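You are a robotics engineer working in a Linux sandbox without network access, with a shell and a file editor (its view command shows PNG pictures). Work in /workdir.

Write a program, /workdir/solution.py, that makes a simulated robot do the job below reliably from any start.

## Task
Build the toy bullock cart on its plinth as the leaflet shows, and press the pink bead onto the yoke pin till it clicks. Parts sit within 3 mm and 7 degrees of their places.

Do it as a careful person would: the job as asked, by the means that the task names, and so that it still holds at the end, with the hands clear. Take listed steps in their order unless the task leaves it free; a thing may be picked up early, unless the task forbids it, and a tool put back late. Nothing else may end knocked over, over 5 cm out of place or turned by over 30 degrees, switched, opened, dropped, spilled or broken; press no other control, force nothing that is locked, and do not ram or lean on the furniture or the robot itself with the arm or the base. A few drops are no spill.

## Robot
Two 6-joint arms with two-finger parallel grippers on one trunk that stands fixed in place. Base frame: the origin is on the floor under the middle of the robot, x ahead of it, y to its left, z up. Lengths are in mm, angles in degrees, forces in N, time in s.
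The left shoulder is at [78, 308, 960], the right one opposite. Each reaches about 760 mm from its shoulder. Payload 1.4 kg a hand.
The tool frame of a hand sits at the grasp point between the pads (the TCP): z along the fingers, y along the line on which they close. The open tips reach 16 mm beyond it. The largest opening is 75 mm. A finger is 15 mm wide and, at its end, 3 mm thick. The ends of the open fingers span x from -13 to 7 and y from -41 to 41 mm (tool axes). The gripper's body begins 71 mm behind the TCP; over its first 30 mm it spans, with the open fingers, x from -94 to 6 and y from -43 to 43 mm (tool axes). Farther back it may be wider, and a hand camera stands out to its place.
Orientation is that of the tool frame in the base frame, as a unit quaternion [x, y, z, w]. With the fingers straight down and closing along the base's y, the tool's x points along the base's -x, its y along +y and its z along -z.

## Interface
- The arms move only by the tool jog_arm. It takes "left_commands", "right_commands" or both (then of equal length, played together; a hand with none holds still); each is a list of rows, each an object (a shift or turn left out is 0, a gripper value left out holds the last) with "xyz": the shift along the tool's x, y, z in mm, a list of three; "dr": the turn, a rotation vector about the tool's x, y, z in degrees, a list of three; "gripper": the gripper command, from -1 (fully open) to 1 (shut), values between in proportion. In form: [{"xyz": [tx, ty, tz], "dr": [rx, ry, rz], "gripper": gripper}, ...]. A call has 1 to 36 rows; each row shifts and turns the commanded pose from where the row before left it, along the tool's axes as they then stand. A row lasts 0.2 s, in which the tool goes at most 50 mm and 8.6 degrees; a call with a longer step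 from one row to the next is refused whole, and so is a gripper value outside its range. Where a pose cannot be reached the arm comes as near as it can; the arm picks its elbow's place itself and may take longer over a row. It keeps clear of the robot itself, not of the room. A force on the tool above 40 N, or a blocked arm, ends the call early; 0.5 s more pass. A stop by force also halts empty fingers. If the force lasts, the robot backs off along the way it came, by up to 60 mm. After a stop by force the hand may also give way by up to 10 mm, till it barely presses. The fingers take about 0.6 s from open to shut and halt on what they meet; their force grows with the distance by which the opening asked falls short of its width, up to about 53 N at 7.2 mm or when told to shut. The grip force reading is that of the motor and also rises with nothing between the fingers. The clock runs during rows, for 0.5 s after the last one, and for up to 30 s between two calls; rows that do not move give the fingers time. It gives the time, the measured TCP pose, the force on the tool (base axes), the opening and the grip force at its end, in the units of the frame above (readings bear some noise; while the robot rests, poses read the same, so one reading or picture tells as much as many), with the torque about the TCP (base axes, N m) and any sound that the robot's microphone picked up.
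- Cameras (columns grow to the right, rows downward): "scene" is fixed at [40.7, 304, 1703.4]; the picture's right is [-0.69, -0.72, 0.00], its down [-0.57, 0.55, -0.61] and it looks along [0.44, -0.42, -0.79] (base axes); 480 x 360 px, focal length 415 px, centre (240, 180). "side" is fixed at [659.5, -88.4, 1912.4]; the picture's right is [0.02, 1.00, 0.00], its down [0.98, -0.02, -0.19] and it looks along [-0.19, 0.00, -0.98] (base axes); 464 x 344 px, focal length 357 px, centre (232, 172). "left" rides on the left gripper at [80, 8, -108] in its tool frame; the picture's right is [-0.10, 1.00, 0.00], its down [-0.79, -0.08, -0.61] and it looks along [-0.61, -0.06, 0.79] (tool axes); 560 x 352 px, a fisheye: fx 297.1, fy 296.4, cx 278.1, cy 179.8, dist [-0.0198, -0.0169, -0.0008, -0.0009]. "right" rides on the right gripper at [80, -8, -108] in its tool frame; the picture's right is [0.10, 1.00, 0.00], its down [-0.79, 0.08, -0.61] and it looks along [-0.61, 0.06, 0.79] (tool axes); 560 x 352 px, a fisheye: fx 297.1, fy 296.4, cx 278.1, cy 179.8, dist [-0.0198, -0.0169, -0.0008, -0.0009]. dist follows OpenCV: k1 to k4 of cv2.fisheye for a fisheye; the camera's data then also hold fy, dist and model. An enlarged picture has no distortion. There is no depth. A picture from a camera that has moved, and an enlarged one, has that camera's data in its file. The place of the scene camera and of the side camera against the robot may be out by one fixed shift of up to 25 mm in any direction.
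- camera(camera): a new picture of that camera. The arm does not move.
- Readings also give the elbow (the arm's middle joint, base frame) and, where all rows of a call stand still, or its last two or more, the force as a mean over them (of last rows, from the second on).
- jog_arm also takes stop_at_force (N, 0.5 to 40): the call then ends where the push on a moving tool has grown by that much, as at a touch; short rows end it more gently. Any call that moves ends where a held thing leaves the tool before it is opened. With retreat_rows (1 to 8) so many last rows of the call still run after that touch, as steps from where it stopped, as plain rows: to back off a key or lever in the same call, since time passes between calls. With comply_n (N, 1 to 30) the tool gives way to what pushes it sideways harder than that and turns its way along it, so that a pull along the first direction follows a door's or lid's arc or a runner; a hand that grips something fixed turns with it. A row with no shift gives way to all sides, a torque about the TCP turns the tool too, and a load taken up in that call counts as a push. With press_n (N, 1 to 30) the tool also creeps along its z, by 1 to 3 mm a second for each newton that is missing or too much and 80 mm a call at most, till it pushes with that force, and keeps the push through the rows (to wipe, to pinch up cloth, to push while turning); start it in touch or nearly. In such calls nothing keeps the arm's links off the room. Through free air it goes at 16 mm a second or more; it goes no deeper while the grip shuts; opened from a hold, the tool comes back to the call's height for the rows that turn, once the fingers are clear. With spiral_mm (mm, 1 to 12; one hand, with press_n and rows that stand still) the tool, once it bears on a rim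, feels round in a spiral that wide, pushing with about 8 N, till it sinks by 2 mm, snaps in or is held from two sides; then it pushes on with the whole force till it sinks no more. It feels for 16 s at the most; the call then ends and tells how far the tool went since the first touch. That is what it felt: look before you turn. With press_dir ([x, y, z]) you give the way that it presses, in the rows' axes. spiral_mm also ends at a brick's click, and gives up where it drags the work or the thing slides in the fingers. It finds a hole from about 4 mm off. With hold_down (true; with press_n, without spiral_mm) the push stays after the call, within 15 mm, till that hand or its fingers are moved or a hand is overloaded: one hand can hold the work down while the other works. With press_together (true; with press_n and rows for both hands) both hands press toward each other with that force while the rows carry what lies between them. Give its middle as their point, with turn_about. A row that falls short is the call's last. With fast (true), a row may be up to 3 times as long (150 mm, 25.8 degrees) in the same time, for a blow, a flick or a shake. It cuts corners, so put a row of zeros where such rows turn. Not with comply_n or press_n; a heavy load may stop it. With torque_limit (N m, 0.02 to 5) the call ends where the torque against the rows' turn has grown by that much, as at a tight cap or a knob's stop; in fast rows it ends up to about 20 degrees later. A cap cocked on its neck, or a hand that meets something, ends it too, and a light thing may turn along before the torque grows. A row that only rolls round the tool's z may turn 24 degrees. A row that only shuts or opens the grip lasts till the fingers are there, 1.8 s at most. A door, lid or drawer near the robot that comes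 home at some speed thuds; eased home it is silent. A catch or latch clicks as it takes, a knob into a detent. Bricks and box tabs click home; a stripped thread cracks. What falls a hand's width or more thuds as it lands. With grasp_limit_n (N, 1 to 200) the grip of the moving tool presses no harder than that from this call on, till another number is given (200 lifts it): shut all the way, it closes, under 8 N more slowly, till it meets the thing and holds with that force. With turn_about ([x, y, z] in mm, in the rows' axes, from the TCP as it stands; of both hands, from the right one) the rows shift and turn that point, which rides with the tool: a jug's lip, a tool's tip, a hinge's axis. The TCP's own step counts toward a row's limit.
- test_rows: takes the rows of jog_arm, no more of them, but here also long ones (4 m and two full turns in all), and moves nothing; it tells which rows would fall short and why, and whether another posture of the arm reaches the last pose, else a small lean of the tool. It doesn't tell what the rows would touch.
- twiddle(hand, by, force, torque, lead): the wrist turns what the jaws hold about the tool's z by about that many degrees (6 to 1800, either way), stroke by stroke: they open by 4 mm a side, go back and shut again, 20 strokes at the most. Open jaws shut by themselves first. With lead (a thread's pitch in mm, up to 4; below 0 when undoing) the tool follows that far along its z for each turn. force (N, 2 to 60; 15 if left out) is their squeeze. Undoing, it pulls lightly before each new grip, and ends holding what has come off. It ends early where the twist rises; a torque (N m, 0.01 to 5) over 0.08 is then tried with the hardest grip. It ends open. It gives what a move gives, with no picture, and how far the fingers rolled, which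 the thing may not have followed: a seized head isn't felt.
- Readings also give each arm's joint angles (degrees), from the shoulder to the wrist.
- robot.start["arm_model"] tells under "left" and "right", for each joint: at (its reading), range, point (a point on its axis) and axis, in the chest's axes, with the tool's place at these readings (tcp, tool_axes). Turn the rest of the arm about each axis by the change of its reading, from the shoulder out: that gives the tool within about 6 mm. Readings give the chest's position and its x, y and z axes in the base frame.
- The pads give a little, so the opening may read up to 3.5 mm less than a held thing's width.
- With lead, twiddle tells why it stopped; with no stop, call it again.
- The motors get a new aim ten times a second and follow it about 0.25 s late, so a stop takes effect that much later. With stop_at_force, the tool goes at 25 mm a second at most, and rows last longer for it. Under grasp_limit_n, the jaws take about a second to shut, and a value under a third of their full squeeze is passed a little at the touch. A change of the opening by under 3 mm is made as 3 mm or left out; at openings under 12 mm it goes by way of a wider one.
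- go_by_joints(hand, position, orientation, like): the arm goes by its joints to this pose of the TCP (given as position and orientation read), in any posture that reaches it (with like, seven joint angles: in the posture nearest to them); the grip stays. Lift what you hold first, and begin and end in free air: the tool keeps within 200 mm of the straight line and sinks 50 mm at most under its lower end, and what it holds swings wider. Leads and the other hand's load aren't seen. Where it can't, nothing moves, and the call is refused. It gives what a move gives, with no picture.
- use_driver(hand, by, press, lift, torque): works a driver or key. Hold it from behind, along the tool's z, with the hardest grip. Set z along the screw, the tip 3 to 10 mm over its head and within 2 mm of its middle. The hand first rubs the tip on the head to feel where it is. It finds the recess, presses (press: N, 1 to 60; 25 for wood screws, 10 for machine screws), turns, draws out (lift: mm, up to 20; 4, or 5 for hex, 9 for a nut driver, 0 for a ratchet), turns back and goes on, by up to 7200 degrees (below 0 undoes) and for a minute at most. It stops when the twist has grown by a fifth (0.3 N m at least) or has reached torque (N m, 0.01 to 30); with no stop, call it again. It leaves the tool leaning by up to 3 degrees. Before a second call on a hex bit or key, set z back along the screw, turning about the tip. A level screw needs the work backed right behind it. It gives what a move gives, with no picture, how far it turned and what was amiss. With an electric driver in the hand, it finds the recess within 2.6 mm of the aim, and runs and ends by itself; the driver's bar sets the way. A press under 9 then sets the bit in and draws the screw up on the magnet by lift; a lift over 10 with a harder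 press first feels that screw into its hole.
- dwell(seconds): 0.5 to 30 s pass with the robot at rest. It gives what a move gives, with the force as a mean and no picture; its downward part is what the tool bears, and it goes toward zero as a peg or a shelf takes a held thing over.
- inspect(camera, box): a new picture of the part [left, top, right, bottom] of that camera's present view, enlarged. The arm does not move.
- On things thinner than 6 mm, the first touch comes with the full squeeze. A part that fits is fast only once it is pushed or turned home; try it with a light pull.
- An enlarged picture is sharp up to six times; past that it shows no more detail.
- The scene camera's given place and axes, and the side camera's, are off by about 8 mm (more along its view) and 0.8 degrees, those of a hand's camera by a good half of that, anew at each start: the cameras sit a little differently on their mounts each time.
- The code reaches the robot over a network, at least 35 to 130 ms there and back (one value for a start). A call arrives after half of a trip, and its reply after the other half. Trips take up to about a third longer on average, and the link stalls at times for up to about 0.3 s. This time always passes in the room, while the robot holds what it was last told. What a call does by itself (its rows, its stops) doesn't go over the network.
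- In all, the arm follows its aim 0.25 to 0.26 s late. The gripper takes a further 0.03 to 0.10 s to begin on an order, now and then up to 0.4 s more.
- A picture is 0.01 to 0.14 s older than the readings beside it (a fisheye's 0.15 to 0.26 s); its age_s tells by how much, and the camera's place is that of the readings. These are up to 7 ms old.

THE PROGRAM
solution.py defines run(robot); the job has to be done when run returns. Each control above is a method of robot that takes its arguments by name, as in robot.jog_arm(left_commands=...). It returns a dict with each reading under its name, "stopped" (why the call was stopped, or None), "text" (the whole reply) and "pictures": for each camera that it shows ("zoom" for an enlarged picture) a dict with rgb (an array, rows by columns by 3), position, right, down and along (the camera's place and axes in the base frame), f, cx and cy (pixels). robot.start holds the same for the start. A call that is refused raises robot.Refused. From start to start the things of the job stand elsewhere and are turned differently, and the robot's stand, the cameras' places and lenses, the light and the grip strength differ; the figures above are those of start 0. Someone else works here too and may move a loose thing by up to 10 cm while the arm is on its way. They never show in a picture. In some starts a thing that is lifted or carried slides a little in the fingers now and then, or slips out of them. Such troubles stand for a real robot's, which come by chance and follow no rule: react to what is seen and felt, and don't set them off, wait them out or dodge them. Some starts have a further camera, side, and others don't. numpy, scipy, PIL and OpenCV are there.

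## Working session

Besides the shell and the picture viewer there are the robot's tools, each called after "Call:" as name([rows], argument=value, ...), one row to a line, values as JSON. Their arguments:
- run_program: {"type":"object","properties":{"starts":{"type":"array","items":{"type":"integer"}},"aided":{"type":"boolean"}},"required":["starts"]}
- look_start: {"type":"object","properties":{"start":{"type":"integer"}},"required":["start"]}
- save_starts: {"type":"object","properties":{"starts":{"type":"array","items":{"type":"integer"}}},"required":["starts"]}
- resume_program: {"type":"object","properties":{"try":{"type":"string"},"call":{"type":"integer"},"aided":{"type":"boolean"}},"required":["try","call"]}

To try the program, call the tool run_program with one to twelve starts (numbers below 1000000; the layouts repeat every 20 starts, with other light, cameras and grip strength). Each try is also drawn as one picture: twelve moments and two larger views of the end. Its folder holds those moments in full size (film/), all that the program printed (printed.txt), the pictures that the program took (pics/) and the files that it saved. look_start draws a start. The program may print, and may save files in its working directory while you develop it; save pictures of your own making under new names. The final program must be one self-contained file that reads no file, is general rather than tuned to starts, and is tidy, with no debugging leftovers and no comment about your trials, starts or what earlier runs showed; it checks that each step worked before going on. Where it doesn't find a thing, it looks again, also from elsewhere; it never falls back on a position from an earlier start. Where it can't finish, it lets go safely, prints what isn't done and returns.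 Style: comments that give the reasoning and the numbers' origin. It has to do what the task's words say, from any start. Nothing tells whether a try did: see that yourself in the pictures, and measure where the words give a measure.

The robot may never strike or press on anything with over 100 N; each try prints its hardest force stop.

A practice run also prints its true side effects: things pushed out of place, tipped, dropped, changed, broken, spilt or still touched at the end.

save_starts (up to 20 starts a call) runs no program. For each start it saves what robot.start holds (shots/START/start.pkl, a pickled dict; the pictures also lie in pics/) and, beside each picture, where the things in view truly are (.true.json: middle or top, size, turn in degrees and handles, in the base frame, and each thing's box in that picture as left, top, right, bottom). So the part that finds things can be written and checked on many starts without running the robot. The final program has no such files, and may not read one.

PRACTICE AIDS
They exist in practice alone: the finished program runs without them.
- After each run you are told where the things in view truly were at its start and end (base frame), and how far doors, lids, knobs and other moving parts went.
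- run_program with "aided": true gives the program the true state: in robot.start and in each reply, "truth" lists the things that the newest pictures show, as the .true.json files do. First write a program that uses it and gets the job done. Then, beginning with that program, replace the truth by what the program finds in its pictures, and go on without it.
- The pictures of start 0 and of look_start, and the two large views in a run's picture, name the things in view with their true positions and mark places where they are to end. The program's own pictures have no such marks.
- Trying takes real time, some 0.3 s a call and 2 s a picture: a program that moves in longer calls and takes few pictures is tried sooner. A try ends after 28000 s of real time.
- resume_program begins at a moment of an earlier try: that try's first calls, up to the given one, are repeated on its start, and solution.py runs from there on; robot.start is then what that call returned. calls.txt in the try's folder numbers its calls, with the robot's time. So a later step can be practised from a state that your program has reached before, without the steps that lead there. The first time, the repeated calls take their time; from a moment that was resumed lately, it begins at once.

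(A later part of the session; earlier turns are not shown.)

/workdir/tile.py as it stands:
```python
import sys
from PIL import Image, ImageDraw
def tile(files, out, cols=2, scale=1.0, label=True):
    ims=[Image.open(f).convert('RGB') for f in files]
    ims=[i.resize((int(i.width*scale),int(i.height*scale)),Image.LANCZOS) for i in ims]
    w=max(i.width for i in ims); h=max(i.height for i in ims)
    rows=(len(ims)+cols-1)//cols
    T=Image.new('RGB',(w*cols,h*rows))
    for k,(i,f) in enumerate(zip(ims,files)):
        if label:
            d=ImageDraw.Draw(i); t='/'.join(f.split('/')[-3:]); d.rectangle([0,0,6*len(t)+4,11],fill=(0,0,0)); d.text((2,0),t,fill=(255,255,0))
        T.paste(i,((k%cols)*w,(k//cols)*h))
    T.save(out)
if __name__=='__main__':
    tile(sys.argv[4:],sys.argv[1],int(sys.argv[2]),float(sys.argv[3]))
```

```bash
cd /workdir; cut -c1-260 runs/003_start0/printed.txt | head -70
```

```text
/workdir/runs/003_start0 2
1 {'xyz': [0, 0, 0]} -> 0.9 [228.9, -490.5, 1019.8] [0.006, 1.0, -0.005, 0.0] [-0.3, -0.1, -0.2] [-41.6, 3.2, 0.0, 92.3, 84.1, 90.5, -40.9] 74.9 [] 1.0s
t: 0.9
left_position: [285.7, 426.3, 996.6]
left_orientation: [-0.004, 1.0, 0.001, -0.007]
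left_ft_force: [-0.4, 0.1, -1.1]
left_mean force: [0.16, 0.05, -0.17]
left_moment: [0.01, 0.02, 0.0]
left_grip_width: 74.9
left_finger_force: 0.0
left_joint angles: [-24.9, 6.3, 0.0, 94.3, 80.0, 90.4, -24.4]
left_elbow: [103.9, 320.8, 1222.2]
right_position: [228.9, -490.5, 1019.8]
right_orientation: [0.006, 1.0, -0.005, 0.0]
right_ft_force: [-0.3, -0.1, -0.2]
right_mean force: [0.07, -0.04, 0.15]
right_moment: [-0.02, -0.01, -0.01]
right_grip_width: 74.9
right_finger_force: 0.0
right_joint angles: [-41.6, 3.2, 0.0, 92.3, 84.1, 90.5, -40.9]
right_elbow: [85.8, -323.2, 1224.0]
right joints allow a turn about the tool's z of: [170.0, -70.0]
chest position: [-0.1, 0.0, 960.0]
chest axes: [[1.0, 0.0, 0.0], [0.0, 1.0, 0.0], [0.0, 0.0, 1.0]]
dict_keys(['stopped', 'text', 't', 'left_position', 'left_orientation', 'left_ft_force', 'left_mean force', 'left_moment', 'left_grip_width', 'left_finger_force', 'left_joint angles', 'left_elbow', 'right_position', 'right_orientation', 'right_ft_force', 'righ
4 {'xyz': [-40, 0, 0]} -> 2.1 [330.7, -494.9, 1015.9] [-0.002, 1.0, -0.009, 0.008] [-4.0, 2.5, -3.5] [-31.6, 21.7, 0.0, 70.2, 86.7, 90.3, -31.8] 74.9 [] 1.1s
1 {'xyz': [0, 0, 0]} -> 2.8 [329.1, -493.3, 1017.7] [0.001, 1.0, -0.006, 0.005] [-5.0, 1.6, -3.8] [-31.5, 21.7, 0.0, 69.9, 87.5, 90.3, -31.4] 74.9 [] 0.8s
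1 {'xyz': [0, 0, 0]} -> 3.6 [329.0, -493.2, 1017.7] [0.002, 1.0, -0.006, 0.005] [-4.8, 2.2, -2.9] [-31.5, 21.7, 0.0, 69.9, 87.6, 90.3, -31.4] 74.9 [] 1.2s
1 {'xyz': [0, 0, 0]} -> 4.3 [329.1, -493.2, 1017.8] [0.002, 1.0, -0.006, 0.005] [-4.4, 2.7, -3.6] [-31.5, 21.7, 0.0, 69.8, 87.6, 90.3, -31.4] 74.9 [] 0.7s
4 {'xyz': [0, 20, 0]} -> 5.7 [330.8, -414.0, 1014.1] [-0.003, 1.0, 0.002, -0.01] [4.1, -1.3, 3.0] [-19.8, 15.3, 0.0, 79.5, 86.2, 90.1, -20.2] 74.9 [] 1.5s
1 {'xyz': [0, -1, 0]} -> 6.5 [331.5, -413.5, 1013.4] [0.002, 1.0, 0.002, -0.008] [4.8, -1.9, 1.9] [-19.7, 15.3, 0.0, 79.6, 86.0, 90.1, -19.5] 74.9 [] 1.1s
1 {'xyz': [0, -1, 0]} -> 7.2 [331.3, -413.7, 1013.4] [0.002, 1.0, 0.002, -0.008] [2.9, -1.8, -0.4] [-19.8, 15.3, 0.0, 79.6, 86.0, 90.1, -19.5] 74.9 [] 0.7s
1 {'xyz': [0, -1, 0]} -> 8.0 [331.1, -414.0, 1013.8] [0.003, 1.0, 0.002, -0.008] [2.6, -1.3, 0.4] [-19.9, 15.3, 0.0, 79.6, 86.0, 90.2, -19.6] 74.9 [] 0.8s
1 {'xyz': [0, -1, 0]} -> 8.8 [331.1, -414.0, 1013.8] [0.003, 1.0, 0.002, -0.008] [2.3, -0.6, -0.4] [-19.9, 15.3, 0.0, 79.6, 86.0, 90.2, -19.6] 74.9 [] 0.9s
1 {'xyz': [0, -1, 0]} -> 9.5 [331.0, -414.2, 1013.8] [0.003, 1.0, 0.002, -0.008] [1.7, -0.8, 0.6] [-19.9, 15.3, 0.0, 79.6, 86.0, 90.2, -19.6] 74.9 [] 0.8s
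1 {'xyz': [0, -1, 0]} -> 10.3 [330.8, -414.6, 1013.9] [0.004, 1.0, 0.002, -0.008] [1.3, -0.7, 0.1] [-20.0, 15.3, 0.0, 79.6, 86.0, 90.2, -19.6] 74.9 [] 0.9s
1 {'xyz': [0, 0, 1]} -> 11.0 [330.9, -414.6, 1013.9] [0.004, 1.0, 0.001, -0.008] [1.2, -1.0, 0.0] [-20.0, 15.3, 0.0, 79.6, 86.0, 90.2, -19.6] 74.9 [] 0.9s
1 {'xyz': [0, 0, 1]} -> 11.8 [331.3, -414.8, 1013.8] [0.004, 1.0, 0.001, -0.007] [3.0, -1.0, 1.2] [-20.0, 15.3, 0.0, 79.6, 85.8, 90.2, -19.6] 74.9 [] 1.4s
1 {'xyz': [0, 0, 1]} -> 12.5 [332.2, -415.5, 1013.6] [0.004, 1.0, 0.0, -0.004] [2.8, -1.5, 2.0] [-20.0, 15.3, 0.0, 79.6, 85.6, 90.2, -19.6] 74.9 [] 0.8s
1 {'xyz': [0, 0, 1]} -> 13.3 [333.1, -415.8, 1012.9] [0.004, 1.0, -0.001, -0.003] [3.7, -1.0, 3.0] [-20.0, 15.3, 0.0, 79.7, 85.3, 90.2, -19.6] 74.9 [] 0.7s
1 {'xyz': [0, 0, 1]} -> 14.1 [333.1, -415.7, 1012.5] [0.004, 1.0, -0.001, -0.003] [4.2, -0.9, 3.2] [-20.0, 15.3, 0.0, 79.8, 85.2, 90.2, -19.6] 74.9 [] 0.8s
1 {'xyz': [0, 0, 1]} -> 14.8 [333.1, -415.7, 1011.8] [0.004, 1.0, 0.0, -0.003] [4.3, -1.3, 1.9] [-20.0, 15.3, 0.0, 80.0, 85.1, 90.2, -19.6] 74.9 [] 0.7s
1 {'xyz': [0, 0, -1]} -> 15.6 [333.1, -415.7, 1011.7] [0.004, 1.0, 0.0, -0.003] [3.6, -0.7, 2.1] [-20.0, 15.3, 0.0, 80.0, 85.0, 90.2, -19.6] 74.9 [] 0.6s
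1 {'xyz': [0, 0, -1]} -> 16.3 [333.1, -415.7, 1011.7] [0.004, 1.0, 0.0, -0.003] [3.8, -0.7, 2.1] [-20.0, 15.3, 0.0, 80.0, 85.1, 90.2, -19.6] 74.9 [] 0.8s
1 {'xyz': [0, 0, -1]} -> 17.1 [333.0, -415.5, 1011.7] [0.003, 1.0, 0.0, -0.003] [2.9, -1.3, 0.7] [-20.0, 15.3, 0.0, 80.0, 85.1, 90.2, -19.6] 74.9 [] 1.1s
1 {'xyz': [0, 0, -1]} -> 17.9 [333.0, -415.2, 1011.8] [0.003, 1.0, 0.0, -0.004] [1.3, 0.5, 0.8] [-20.0, 15.3, 0.0, 80.0, 85.1, 90.2, -19.6] 74.9 [] 0.8s
1 {'xyz': [0, 0, -1]} -> 18.6 [332.6, -414.9, 1012.0] [0.003, 1.0, 0.0, -0.004] [0.6, -0.8, -1.3] [-19.9, 15.3, 0.0, 80.0, 85.2, 90.2, -19.6] 74.9 [] 0.7s
1 {'xyz': [0, 0, -1]} -> 19.4 [332.5, -415.1, 1012.1] [0.004, 1.0, 0.0, -0.004] [0.6, 0.2, -1.0] [-19.9, 15.3, 0.0, 80.0, 85.2, 90.2, -19.6] 74.9 [] 0.6s
1 {'xyz': [-1, 0, 0]} -> 20.1 [332.1, -415.0, 1012.4] [0.004, 1.0, 0.0, -0.005] [-2.2, 0.7, -2.9] [-20.0, 15.3, 0.0, 79.9, 85.4, 90.2, -19.6] 74.9 [] 0.6s
1 {'xyz': [-1, 0, 0]} -> 20.9 [332.4, -414.9, 1012.4] [0.004, 1.0, 0.0, -0.004] [-1.3, 0.1, -2.3] [-19.9, 15.3, 0.0, 79.8, 85.4, 90.2, -19.6] 74.9 [] 0.7s
1 {'xyz': [-1, 0, 0]} -> 21.7 [333.1, -415.0, 1013.3] [0.003, 1.0, -0.001, -0.003] [-2.3, 1.0, -2.9] [-19.9, 15.3, 0.0, 79.6, 85.4, 90.2, -19.6] 74.9 [] 0.7s
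1 {'xyz': [-1, 0, 0]} -> 22.4 [333.5, -415.0, 1013.5] [0.003, 1.0, -0.001, -0.003] [-3.0, 0.7, -2.5] [-19.9, 15.3, 0.0, 79.6, 85.4, 90.2, -19.5] 74.9 [] 1.1s
1 {'xyz': [-1, 0, 0]} -> 23.2 [335.1, -415.3, 1014.8] [0.002, 1.0, -0.002, 0.001] [-4.5, 1.5, -2.6] [-19.8, 15.3, 0.0, 79.2, 85.4, 90.2, -19.5] 74.9 [] 0.7s
1 {'xyz': [-1, 0, 0]} -> 24.0 [335.1, -415.3, 1014.9] [0.002, 1.0, -0.002, 0.001] [-4.3, 1.4, -3.7] [-19.8, 15.3, 0.0, 79.2, 85.4, 90.2, -19.5] 74.9 [] 0.6s
1 {'xyz': [1, 0, 0]} -> 24.7 [335.2, -415.3, 1014.9] [0.002, 1.0, -0.002, 0.001] [-4.1, 0.9, -3.4] [-19.8, 15.3, 0.0, 79.1, 85.4, 90.2, -19.5] 74.9 [] 0.7s
1 {'xyz': [1, 0, 0]} -> 25.5 [335.0, -415.6, 1015.0] [0.003, 1.0, -0.002, 0.001] [-2.9, 0.1, -2.2] [-19.9, 15.3, 0.0, 79.1, 85.4, 90.2, -19.5] 74.9 [] 0.7s
1 {'xyz': [1, 0, 0]} -> 26.2 [334.7, -416.4, 1015.3] [0.003, 1.0, -0.002, 0.001] [0.0, 0.2, -0.8] [-20.0, 15.3, 0.0, 79.1, 85.4, 90.2, -19.6] 74.9 [] 0.8s
1 {'xyz': [1, 0, 0]} -> 27.0 [334.7, -416.4, 1015.3] [0.003, 1.0, -0.002, 0.001] [-1.5, -0.3, -1.1] [-20.0, 15.3, 0.0, 79.1, 85.4, 90.2, -19.6] 74.9 [] 0.6s
1 {'xyz': [1, 0, 0]} -> 27.8 [334.7, -416.4, 1015.4] [0.003, 1.0, -0.002, 0.002] [0.2, -0.6, -0.6] [-20.0, 15.3, 0.0, 79.1, 85.4, 90.2, -19.6] 74.9 [] 1.1s
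1 {'xyz': [1, 0, 0]} -> 28.5 [334.6, -416.7, 1015.4] [0.004, 1.0, -0.003, 0.002] [2.8, -0.6, 1.8] [-20.0, 15.3, 0.0, 79.1, 85.4, 90.2, -19.6] 74.9 [] 0.8s
right hand would fall short: row 1 (row 1: joint 4 at its end (1 is at the shoulder); short by 367.0 mm and 0.0 degrees; no clear posture reaches the last pose from here) 0.19706249237060547
taken 1.9022700786590576 [{'name': 'cart plinth', 'centre': [581.0, -77.0, 777.0], 'size': [276.0, 128.0, 75.0], 'yaw': -90.0, 'tilt': 0, 'foot_top_z': [740.0, 815.0]}, {'name': 'brass linchpin', 'centre': [542.0, 373.0, 755.0], 'size': [12.0, 12.0, 30.0], 'ya
```

```bash
cd /workdir; cat > kin0.py <<'EOF'
import numpy as np
from scipy.spatial.transform import Rotation as Rot
def pose(r,h):
    T=np.eye(4); T[:3,:3]=Rot.from_quat(r[h+'_orientation']).as_matrix(); T[:3,3]=r[h+'_position']; return T
def rows_between(A,B,step=35,ang=6.5):
    rv=Rot.from_matrix(A[:3,:3].T@B[:3,:3]).as_rotvec(); d=B[:3,3]-A[:3,3]
    n=int(max(1,np.ceil(np.linalg.norm(d)/step),np.ceil(np.degrees(np.linalg.norm(rv))/ang)))
    R=A[:3,:3]; out=[]
    for i in range(n):
        out.append({'xyz':(R.T@d/n).tolist(),'dr':np.degrees(rv/n).tolist()}); R=R@Rot.from_rotvec(rv/n).as_matrix()
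    return out
SIDE={'left':1,'right':-1}
L1=264.;L2=np.hypot(245,60);A2=np.arctan2(60,245);L3=74.;L4=166.3;OX=44.
# q = heading, shoulder, elbow, wrist pitch, wrist yaw (0 = straight), roll
def qread(r,h):
    a=np.array(r[h+'_joint angles']); s=SIDE[h]
    return np.radians([-s*a[0],a[1],a[3],a[4],a[5]-90,-s*a[6]])
def Rx(a): c,s=np.cos(a),np.sin(a); return np.array([[1,0,0],[0,c,-s],[0,s,c]])
def Ry(a): c,s=np.cos(a),np.sin(a); return np.array([[c,0,s],[0,1,0],[-s,0,c]])
def Rz(a): c,s=np.cos(a),np.sin(a); return np.array([[c,-s,0],[s,c,0],[0,0,1]])
def fk(h,q):
    R=Rz(q[0]); p=np.array([60,300*SIDE[h],960.])+R@[20,0,0]
    R=R@Ry(q[1]); p=p+R@[0,0,L1]
    R=R@Ry(q[2]); p=p+R@[-60,0,245]
    R=R@Ry(q[3]); p=p+R@[0,0,L3]
    R=R@Rx(-q[4])@Rz(q[5]); p=p+R@[OX,0,L4]
    T=np.eye(4);T[:3,:3]=R;T[:3,3]=p; return T
LO=np.radians([-140,-88,16,-88,-88,-118]);HI=np.radians([140,118,175,88,88,118])
def ik(h,T):
    R=T[:3,:3]; W=T[:3,3]-R@[OX,0,L4]-[60,300*SIDE[h],960.]
    q0=np.arctan2(W[1],W[0]); R=Rz(-q0)@R; z=R[:,2]
    q4=np.arcsin(z[1]); pit=np.arctan2(z[0],z[2])%(2*np.pi)
    M=Rx(q4)@Ry(-pit)@R; q5=np.arctan2(M[1,0],M[0,0])
    r=np.hypot(W[0],W[1])-20-L3*np.sin(pit); u=W[2]-L3*np.cos(pit)
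    c=(r*r+u*u-L1*L1-L2*L2)/(2*L1*L2)
    if abs(c)>1: return None
    e=np.arccos(c); q1=np.arctan2(r,u)-np.arctan2(L2*np.sin(e),L1+L2*np.cos(e)); q2=e+A2
    q=np.array([q0,q1,q2,pit-q1-q2,q4,q5])
    return q if np.all(q>LO) and np.all(q<HI) else None
def camT(h):
    s=SIDE[h]; al=np.array([-0.61,-0.06*s,0.79]); al/=np.linalg.norm(al)
    ri=np.array([-0.10*s,1,0.]); ri-=al*(ri@al); ri/=np.linalg.norm(ri)
    T=np.eye(4); T[:3,:3]=np.c_[ri,np.cross(al,ri),al]; T[:3,3]=[80,8*s,-108]; return T
def picT(p):
    T=np.eye(4); T[:3,:3]=np.c_[p['right'],p['down'],p['along']]; T[:3,3]=p['position']; return T
def path_rows(h,A,B,grip=None):
    qa,qb=ik(h,A),ik(h,B)
    n=1
    while True:
        Ts=[fk(h,qa+(qb-qa)*k/n) for k in range(n+1)]; Ts[0]=A
        rows=[]
        for a,b in zip(Ts,Ts[1:]):
            D=np.linalg.inv(a)@b; rows.append({'xyz':D[:3,3].tolist(),'dr':np.degrees(Rot.from_matrix(D[:3,:3]).as_rotvec()).tolist()})
        if max(np.linalg.norm(r['xyz']) for r in rows)<40 and max(np.linalg.norm(r['dr']) for r in rows)<8: return rows
        n+=1
EOF
python3 - <<'EOF'
import pickle,numpy as np
from kin0 import *
np.set_printoptions(precision=2,suppress=True)
for s in range(0,20,3):
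    r=pickle.load(open(f'shots/{s}/start.pkl','rb'))
    for h in SIDE:
        T=pose(r,h); q=qread(r,h); D=np.linalg.inv(T)@fk(h,q)
        C=np.linalg.inv(T)@picT(r['pictures'][h])
        print(s,h,D[:3,3],np.degrees(Rot.from_matrix(D[:3,:3]).as_rotvec()),np.degrees(ik(h,T)-q), C[:3,3],np.degrees(Rot.from_matrix(C[:3,:3]).as_rotvec()), T[:3,3])
EOF
```

```text
0 left [-0.4  -0.03  0.02] [ 0.   -0.09 -0.04] [ 0.01 -0.01  0.02  0.07  0.04  0.05] [  79.96    7.75 -107.78] [-28.44 -31.4   91.84] [285.7 426.3 996.6]
0 right [-1.75  1.93  0.67] [-0.61 -0.56  0.01] [-0.04  0.01 -0.07  0.08 -0.83 -0.05] [  79.61   -8.33 -107.23] [-30.56 -27.72  81.25] [ 228.9 -490.4 1019.8]
3 left [-0.38 -0.13 -0.39] [ 0.03 -0.15  0.03] [ 0.01  0.03  0.08  0.02 -0.08 -0.01] [  79.54    7.92 -107.86] [-28.51 -31.38  91.75] [266.9  60.4 993. ]
3 right [-1.6   1.95  0.38] [-0.62 -0.53  0.03] [-0.03 -0.    0.   -0.02 -0.82 -0.05] [  80.35   -6.86 -106.99] [-30.63 -27.68  81.11] [ 231.1 -497.1  998.3]
6 left [-0.39  0.14  0.14] [0.01 0.03 0.03] [-0.07 -0.06  0.04  0.01  0.02 -0.1 ] [  79.95    7.83 -107.59] [-28.4  -31.3   91.89] [ 262.8   75.  1000.4]
6 right [-2.17  2.44  0.68] [-0.84 -0.82  0.03] [ 0.03  0.05 -0.07  0.07 -1.17  0.  ] [  79.06   -8.64 -106.56] [-30.6  -27.73  81.19] [ 230.1 -496.4 1015.6]
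9 left [-0.09 -0.24 -0.21] [-0.03  0.08  0.04] [ 0.05 -0.12  0.17 -0.13 -0.    0.01] [  79.79    7.21 -108.2 ] [-28.35 -31.2   91.86] [ 279.3  186.6 1015.9]
9 right [-1.17  2.66  0.21] [-0.9  -0.38  0.01] [-0.01 -0.01  0.02 -0.02 -0.98 -0.02] [  79.03   -8.35 -107.03] [-30.54 -27.64  81.1 ] [ 285.7 -423.4  965.5]
12 left [ 0.27 -0.03 -0.08] [-0.04 -0.06 -0.04] [ 0.04  0.1  -0.1   0.04 -0.05  0.08] [  79.96    7.49 -107.37] [-28.55 -31.31  91.66] [336.2 206.7 969.7]
12 right [-1.23  2.28  0.5 ] [-0.89 -0.5   0.15] [ 0.09 -0.   -0.03  0.02 -1.02 -0.06] [  79.     -8.07 -107.2 ] [-30.55 -27.73  81.12] [ 271.1 -450.   967.6]
15 left [0.13 0.03 0.09] [-0.02  0.03  0.03] [ 0.01 -0.   -0.02 -0.01 -0.01 -0.02] [  79.59    8.09 -107.82] [-28.37 -31.33  91.78] [335.3 207.4 970.5]
15 right [-1.72  2.87  0.69] [-1.04 -0.53  0.03] [ 0.01 -0.05 -0.02  0.06 -1.17 -0.01] [  79.99   -6.65 -106.98] [-30.51 -27.76  81.03] [ 278.5 -441.5 1002.9]
18 left [-0.26 -0.01  0.21] [-0.04 -0.01 -0.06] [-0.   -0.06  0.03  0.03 -0.04  0.06] [  79.85    7.71 -107.91] [-28.44 -31.42  91.72] [343.1 195.8 969.4]
18 right [-1.12  2.58  0.3 ] [-0.9  -0.55  0.14] [ 0.06  0.09 -0.08  0.03 -1.05 -0.07] [  79.76   -8.45 -106.82] [-30.58 -27.77  81.16] [ 273.2 -446.6  967.8]
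```

```bash
cd /workdir; sed -i 's/a\[4\],a\[5\]-90,-s\*a\[6\]/a[4],s*(a[5]-90),-s*a[6]/' kin0.py; cat >> kin0.py <<'EOF'

def proj(p,P):
    T=picT(p); c=(np.atleast_2d(P)-T[:3,3])@T[:3,:3]
    if p.get('model')=='fisheye':
        r=np.hypot(c[:,0],c[:,1])+1e-9; th=np.arctan2(r,c[:,2]); k=p['dist']
        td=th*(1+k[0]*th**2+k[1]*th**4+k[2]*th**6+k[3]*th**8)
        return np.c_[p['f']*td*c[:,0]/r+p['cx'],p['fy']*td*c[:,1]/r+p['cy']]
    return np.c_[p['f']*c[:,0]/c[:,2]+p['cx'],p['f']*c[:,1]/c[:,2]+p['cy']]
def view_pose(h,target,az,el,dist,up=14,zmin=870):
    """tool pose whose camera sees target from azimuth/elevation (deg); nearest feasible."""
    best=None
    for daz in range(-60,61,10):
      for de in range(-30,31,5):
        for roll in (0,-15,15,-30,30,-50,50):
          for dd in (0,30,60):
            a,e=np.radians(az+daz),np.radians(el+de)
            v=np.array([np.cos(a)*np.cos(e),np.sin(a)*np.cos(e),-np.sin(e)])
            ri=np.array([-np.sin(a),np.cos(a),0]); R=np.c_[ri,np.cross(v,ri),v]
            R=R@Rz(np.radians(roll))@Rx(-np.radians(up))
            C=np.eye(4);C[:3,:3]=R;C[:3,3]=np.array(target)-v*(dist+dd)
            T=C@np.linalg.inv(camT(h)); cost=abs(daz)+1.5*abs(de)+0.5*abs(roll)+0.3*dd
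            if best is not None and cost>=best[0]: continue
            if T[2,3]<zmin or C[2,3]<zmin or T[0,3]>660: continue
            q=ik(h,T)
            if q is None or np.any(q<LO+0.03) or np.any(q>HI-0.03): continue
            best=(cost,T)
    return best[1] if best else None
class Dev:
    def __init__(s,robot):
        s.robot=robot; s.r=robot.start; s.cmd={h:pose(s.r,h) for h in SIDE}; s.log=[]
        s.pic0={h:dict(p) for h,p in s.r['pictures'].items()}
    def go(s,h,T,grip=None):
        rows=path_rows(h,s.cmd[h],T)
        if grip is not None: rows[0]['gripper']=grip
        rows+=[{}]
        for i in range(0,len(rows),36):
            s.r=s.robot.jog_arm(**{h+'_commands':rows[i:i+36]})
            if s.r['stopped']: print('STOP',s.r['stopped'])
        s.cmd[h]=T
    def zoom(s,h,P,mag,name=None):
        p=dict(s.pic0[h])
        if h in SIDE:
            C=pose(s.r,h)@camT(h); p.update(right=C[:3,0],down=C[:3,1],along=C[:3,2],position=C[:3,3])
        H,W=p['rgb'].shape[:2]
        u,v=proj(p,np.array(P,float))[0]; w,hh=W/mag/2,H/mag/2
        u=np.clip(u,w,W-w); v=np.clip(v,hh,H-hh)
        r=s.robot.inspect(camera=h,box=[int(u-w),int(v-hh),int(u+w),int(v+hh)])
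        return s.save(r['pictures']['zoom'],name,h)
    def shot(s,h,name=None):
        return s.save(s.robot.camera(camera=h)['pictures'][h],name,h)
    def save(s,p,name,h):
        if name:
            import pickle
            from PIL import Image
            Image.fromarray(p['rgb']).save(name+'.png')
            pickle.dump(dict(pic=p,hand=h,read={k:v for k,v in s.r.items() if k not in('pictures','truth','text')}),open(name+'.pkl','wb'))
        return p
EOF
cat > solution.py <<'EOF'
import numpy as np, sys, os, time
sys.path.insert(0,'/workdir')
from kin0 import *
def run(robot):
    d=Dev(robot)
    def look(h,name,P,az,el,dist,zs,full=True):
        T=view_pose(h,P,az,el,dist)
        if T is None: print('no view',name); return
        d.go(h,T); print(name,np.round(T[:3,3]),np.round(np.degrees(ik(h,T))))
        if full: d.shot(h,name+'_f')
        for k,(Q,m) in enumerate(zs): d.zoom(h,Q or P,m,'%s_%d'%(name,k))
    home={h:d.cmd[h].copy() for h in SIDE}
    look('left','bedtop',[610,260,790],0,70,290,[(None,2.2),([610,110,790],4),([555,275,770],6),([495,281,785],3)])
    look('left','bedside',[600,260,780],-10,35,300,[(None,2.2),([610,110,790],5),([555,275,770],6),([495,281,785],2.5),([542,373,755],6)])
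    look('left','wheel',[495,281,785],-70,50,270,[(None,3),([555,275,770],5),([610,110,790],5)])
    look('left','wheel2',[495,156,785],-20,40,260,[(None,3),([416,55,755],6),([495,75,748],6)])
    look('left','plinthL',[580,10,790],-40,40,290,[(None,2),([580,53,800],5),([580,-60,800],5)])
    d.go('left',home['left'])
    look('right','stakes',[470,-340,785],0,40,260,[(None,2.5),(None,5),([359,-366,753],4)])
    look('right','rails',[590,-320,770],0,65,280,[(None,2.2),([640,-316,770],4),([550,-324,770],4)])
    look('right','rails2',[590,-320,770],40,35,280,[(None,2.2),([640,-316,770],5),([675,-431,798],3)])
    look('right','plinthR',[580,-130,770],30,55,290,[(None,2),([580,-170,770],3.5)])
    look('right','driver',[450,-520,755],0,70,270,[(None,3),([500,-530,760],2.5)])
    look('right','bull',[675,-431,798],-20,35,270,[(None,2.5)])
    look('right','leaf',[830,-80,880],20,10,330,[])
EOF
```

```text
(no output)
```

Call:
run_program(starts=[0])

```text
start 0: the program ran to its end; ended at 40 s after 57 calls; force stops 0; side effects: none; picture: runs/004_start0/film.png
truly, at the start (base frame, mm): cart plinth middle [581.0, -77.0, 777.0], turned -90.0 degrees; brass linchpin middle [542.0, 373.0, 755.0], turned 55.0 degrees; cart side rail middle [550.0, -324.0, 768.0], turned -85.0 degrees; cart wheel middle [495.0, 156.0, 785.0], turned -90.0 degrees; cart wheel middle [495.0, 281.0, 785.0], turned -90.0 degrees; brass linchpin middle [416.0, 55.0, 755.0], turned 15.0 degrees; cart side rail middle [595.0, -320.0, 768.0], turned -85.0 degrees; red cart stake middle [446.0, -341.0, 777.0], turned 95.0 degrees; wooden bullock middle [675.0, -431.0, 798.0], turned 155.0 degrees; yellow cart stake middle [442.0, -291.0, 777.0], turned 95.0 degrees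; red cart stake middle [450.0, -391.0, 777.0], turned 95.0 degrees; red cart stake middle [492.0, -287.0, 777.0], turned 95.0 degrees; cart bed middle [610.0, 218.0, 782.0], turned -90.0 degrees; yellow cart stake middle [500.0, -386.0, 777.0], turned 95.0 degrees; red cart stake middle [496.0, -337.0, 777.0], turned 95.0 degrees; toy milk churn middle [359.0, -366.0, 753.0], turned -55.0 degrees
truly, at the end (base frame, mm): cart plinth middle [581.0, -77.0, 777.0], turned -90.0 degrees; brass linchpin middle [542.0, 373.0, 755.0], turned 55.0 degrees; cart side rail middle [550.0, -324.0, 768.0], turned -85.0 degrees; cart wheel middle [495.0, 156.0, 785.0], turned -90.0 degrees; cart wheel middle [495.0, 281.0, 785.0], turned -90.0 degrees; brass linchpin middle [416.0, 55.0, 755.0], turned 15.0 degrees; cart side rail middle [595.0, -320.0, 768.0], turned -85.0 degrees; red cart stake middle [446.0, -341.0, 777.0], turned 95.0 degrees; wooden bullock middle [675.0, -431.0, 798.0], turned 155.0 degrees; yellow cart stake middle [442.0, -291.0, 777.0], turned 95.0 degrees; red cart stake middle [450.0, -391.0, 777.0], turned 95.0 degrees; red cart stake middle [492.0, -287.0, 777.0], turned 95.0 degrees; cart bed middle [610.0, 218.0, 782.0], turned -90.0 degrees; yellow cart stake middle [500.0, -386.0, 777.0], turned 95.0 degrees; red cart stake middle [496.0, -337.0, 777.0], turned 95.0 degrees; toy milk churn middle [359.0, -366.0, 753.0], turned -55.0 degrees
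bedtop [543. 260. 937.] [ -4.  57.  29.  83.   1. -10.]
bedside [481. 281. 901.] [ -1.  17. 106.  26.  -5.   2.]
wheel [472. 343. 911.] [  7.  33.  77.  66. -16.  71.]
wheel2 [420. 183. 891.] [-17.  13. 113.  29.  -1.  -3.]
plinthL [502.  76. 915.] [-25.  37.  71.  46.  -6.   7.]
stakes [ 391. -340.  891.] [ -9.   3. 123.  27.   4.  -2.]
rails [ 529. -320.  909.] [-3. 47. 53. 68.  1.  3.]
rails2 [ 510. -387.  880.] [-16.  33.  85.  43.  26. -46.]
plinthR [ 522. -163.  917.] [16. 53. 41. 75.  3. -8.]
driver [ 431. -520.  896.] [-28.  54.  46.  84.  -2. -22.]
bull [ 584. -398.  902.] [-10.  42.  68.  39.  -5.  14.]
leaf [ 651. -145.  944.] [13. 40. 75.  9.  6.  2.]
```

```bash
cd /workdir; R=runs/004_start0; python3 tile.py v/a.png 3 1.0 $R/bedtop_*.png $R/bedside_[0-4].png $R/wheel_0.png $R/wheel_1.png; cat $R/pics/002_zoom.json $R/pics/003_zoom.json
```

```text
{"position": [447.8, 259.6, 1023.6], "right": [0.0147, 0.9999, -0.0093], "down": [0.6155, -0.0017, 0.7882], "along": [0.7881, -0.0173, -0.6154], "f": 526.7, "cx": 268.3, "cy": 472.6, "age_s": 0.179}cat: runs/004_start0/pics/002_zoom.json: No such file or directory
```

View /workdir/v/a.png

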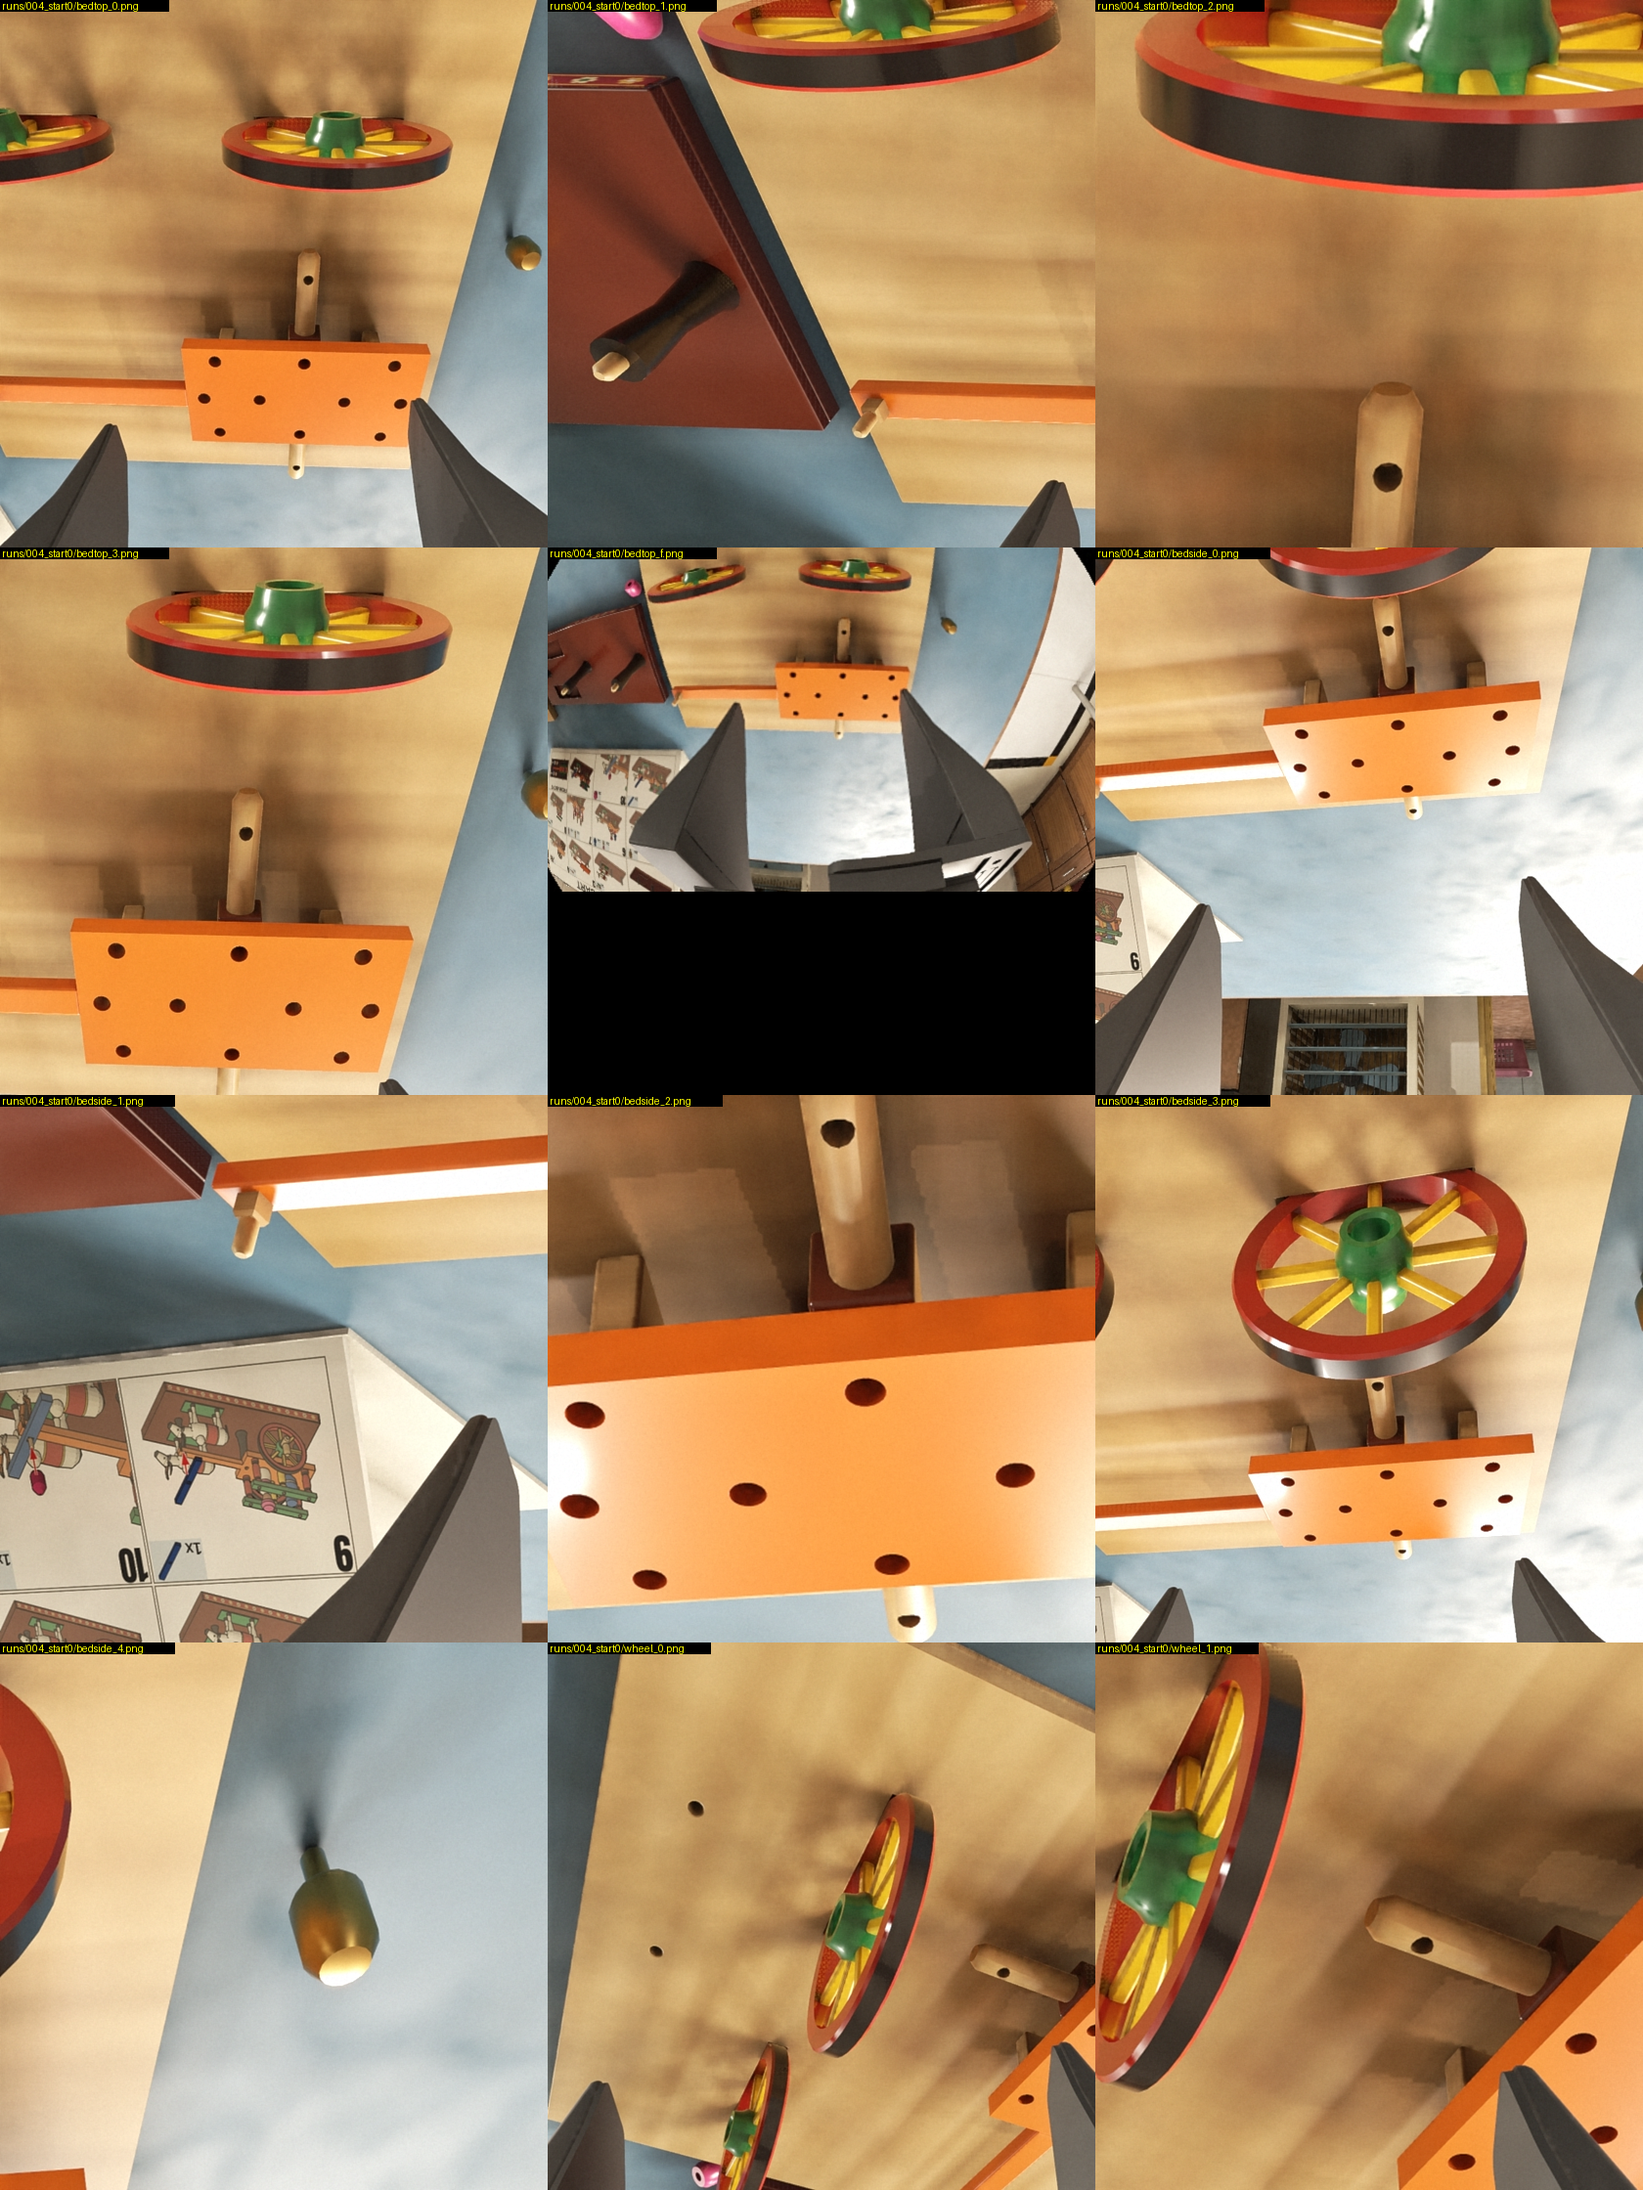

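```bash
cd /workdir; cat > tile.py <<'EOF'
import sys
from PIL import Image, ImageDraw
def tile(files, out, cols=2, scale=1.0, flip=False):
    ims=[Image.open(f).convert('RGB') for f in files]
    if flip: ims=[i.rotate(180) for i in ims]
    ims=[i.resize((int(i.width*scale),int(i.height*scale)),Image.LANCZOS) for i in ims]
    w=max(i.width for i in ims); h=max(i.height for i in ims)
    rows=(len(ims)+cols-1)//cols
    T=Image.new('RGB',(w*cols,h*rows))
    for k,(i,f) in enumerate(zip(ims,files)):
        d=ImageDraw.Draw(i); t='/'.join(f.replace('/pics','').split('/')[-2:])[:-4]; d.rectangle([0,0,6*len(t)+4,11],fill=(0,0,0)); d.text((2,0),t,fill=(255,255,0))
        T.paste(i,((k%cols)*w,(k//cols)*h))
    T.save(out)
if __name__=='__main__':
    sc=float(sys.argv[3])   # negative scale: turn by 180 degrees
    tile(sys.argv[4:],sys.argv[1],int(sys.argv[2]),abs(sc),sc<0)
EOF
R=runs/004_start0; python3 tile.py v/a.png 4 -0.8 $R/wheel2_[12].png $R/plinthL_[01].png $R/stakes_[012].png $R/rails_[01].png $R/rails2_[12].png  $R/plinthR_[01].png $R/driver_[01].png $R/bull_0.png
```

```text
(no output)
```

View /workdir/v/a.png

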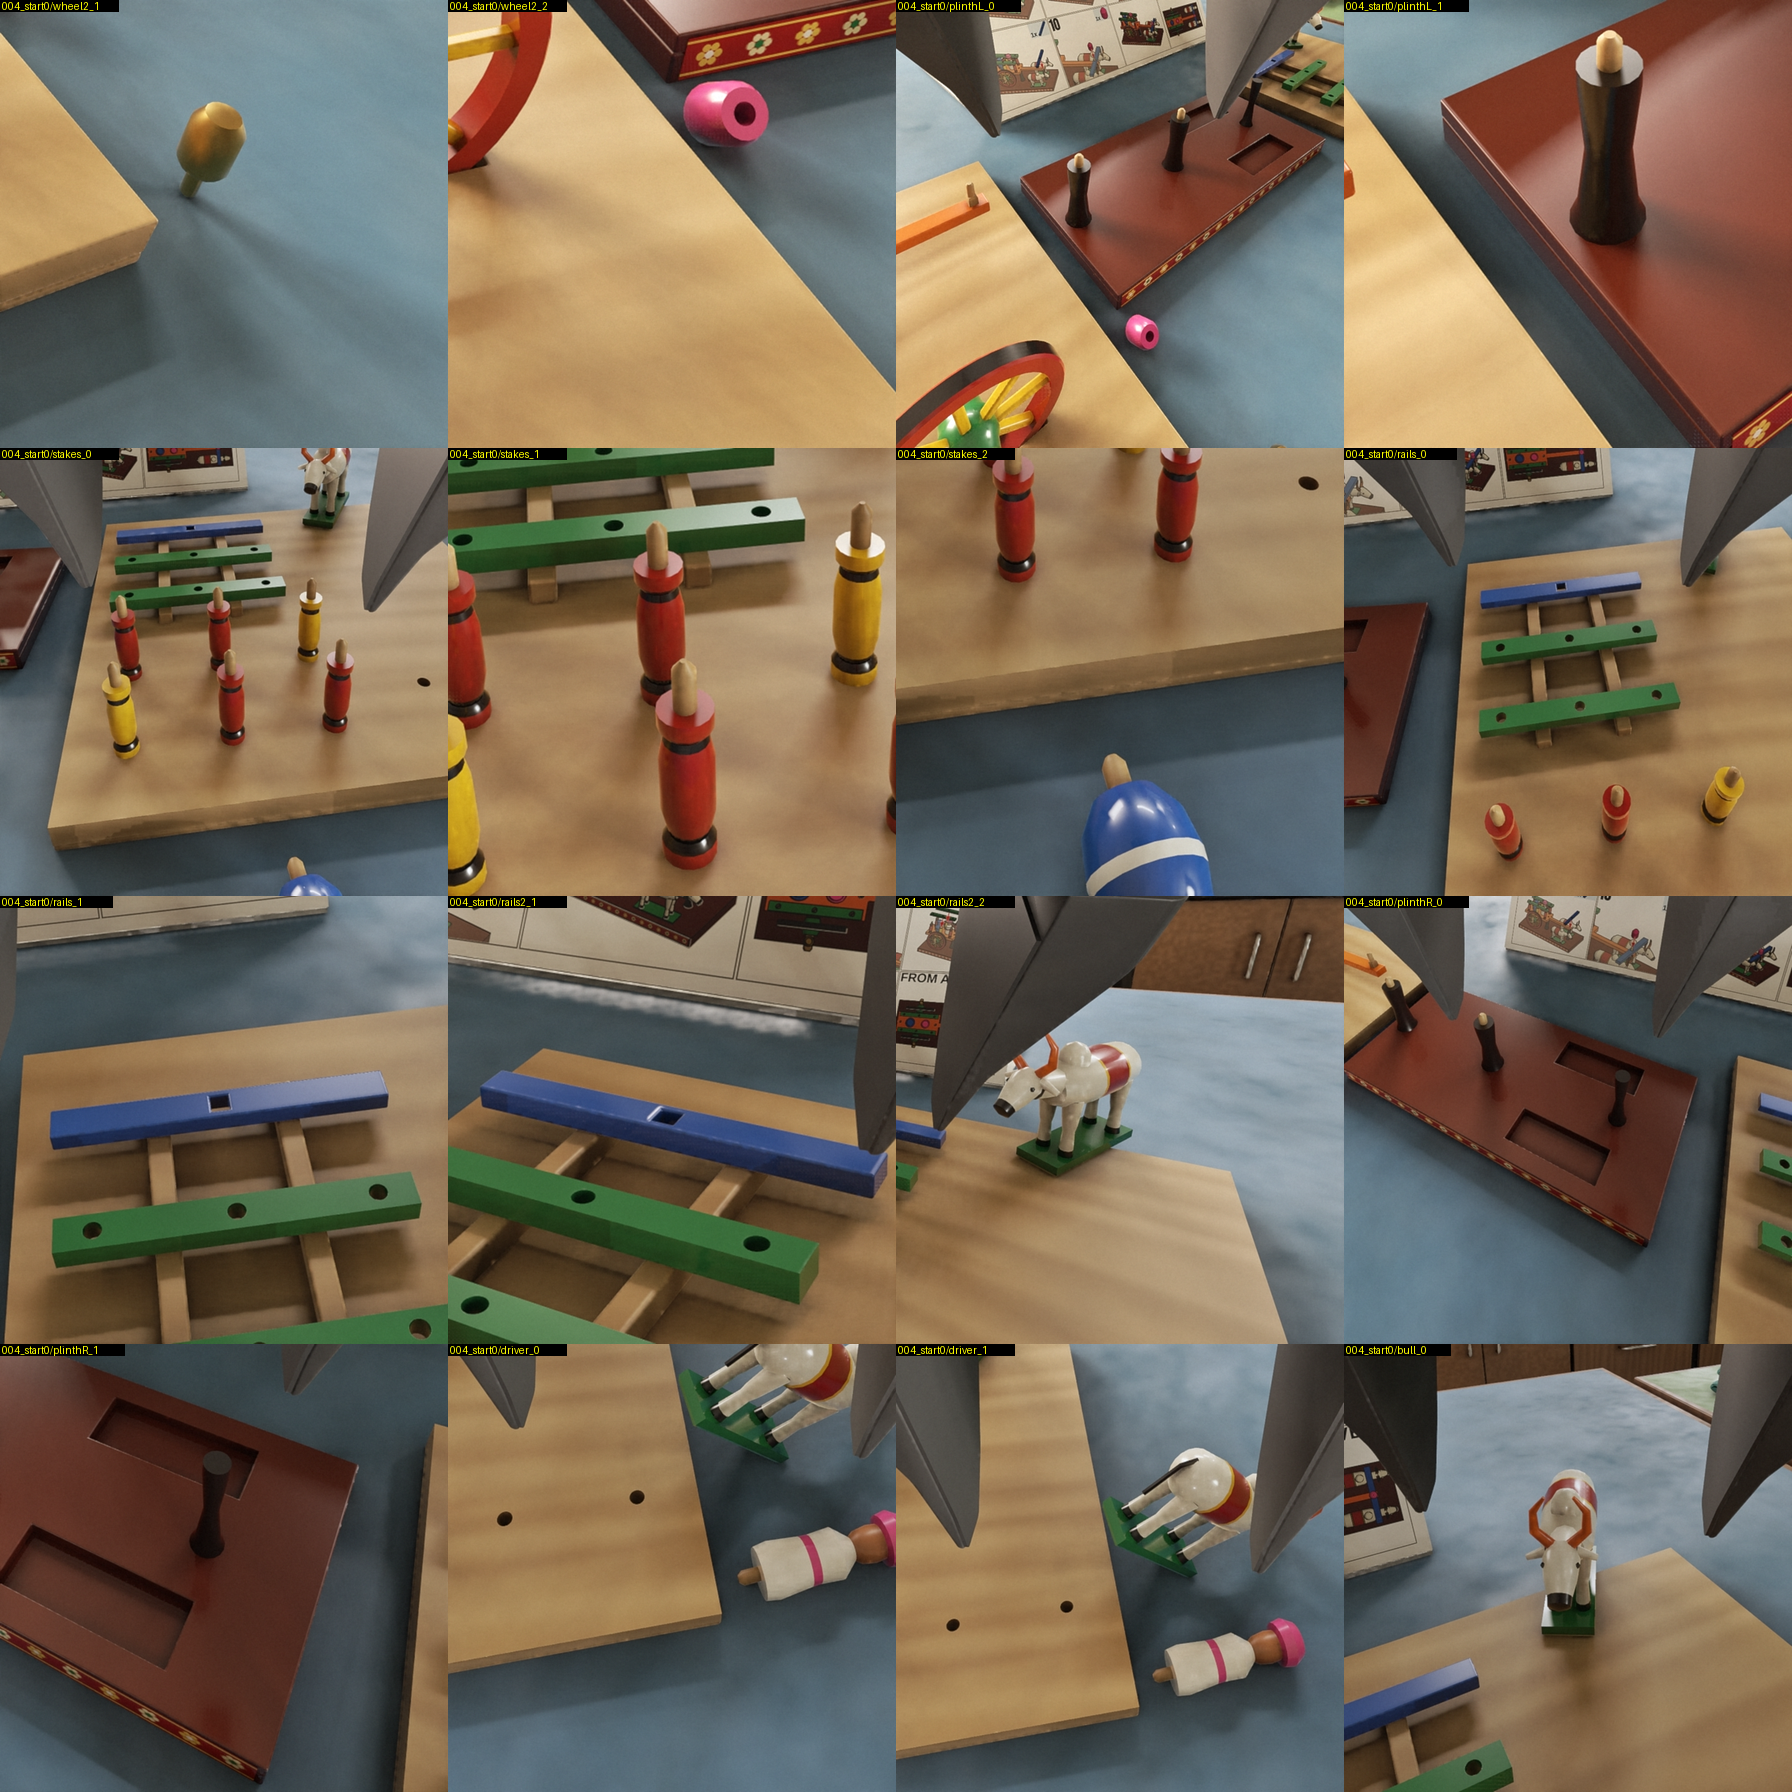

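```bash
cd /workdir; cat > solution.py <<'EOF'
import numpy as np, sys, os, time, pickle
sys.path.insert(0,'/workdir')
from kin0 import *
def run(robot):
    d=Dev(robot); log=[]
    def rec(tag):
        log.append(dict(tag=tag,cmd={h:d.cmd[h].copy() for h in SIDE},r={k:v for k,v in d.r.items() if k not in('pictures','truth','text')}))
    def both(Q,n0=1):
        R={h:path_rows(h,d.cmd[h],fk(h,Q[h])) for h in SIDE}; n=max(len(v) for v in R.values())+n0
        d.r=robot.jog_arm(**{h+'_commands':R[h]+[{}]*(n-len(R[h])) for h in SIDE})
        if d.r['stopped']: print(d.r['stopped'])
        for h in SIDE: d.cmd[h]=fk(h,Q[h])
    rec('start')
    st=np.radians([0.15,0.2,0.2,0.3,0.3,0.3])
    for c,q in enumerate([[-5,25,85,60,0,0],[15,50,45,65,10,40],[5,35,75,40,-35,-70]]):
        Q={h:np.radians(q)*[-SIDE[h],1,1,1,-SIDE[h],-SIDE[h]] for h in SIDE}
        both({h:Q[h]-8*st for h in SIDE}); rec((c,'pre'))
        for k in [0,-1,-2,-3,-4,-5,-6,-7,-8,-10,-9,-8,-7,-6,-5,-4,-3,-2,0,0]:
            both({h:Q[h]+k*st for h in SIDE}); rec((c,k))
    pickle.dump(log,open('log.pkl','wb'))
EOF
```

```text
(no output)
```

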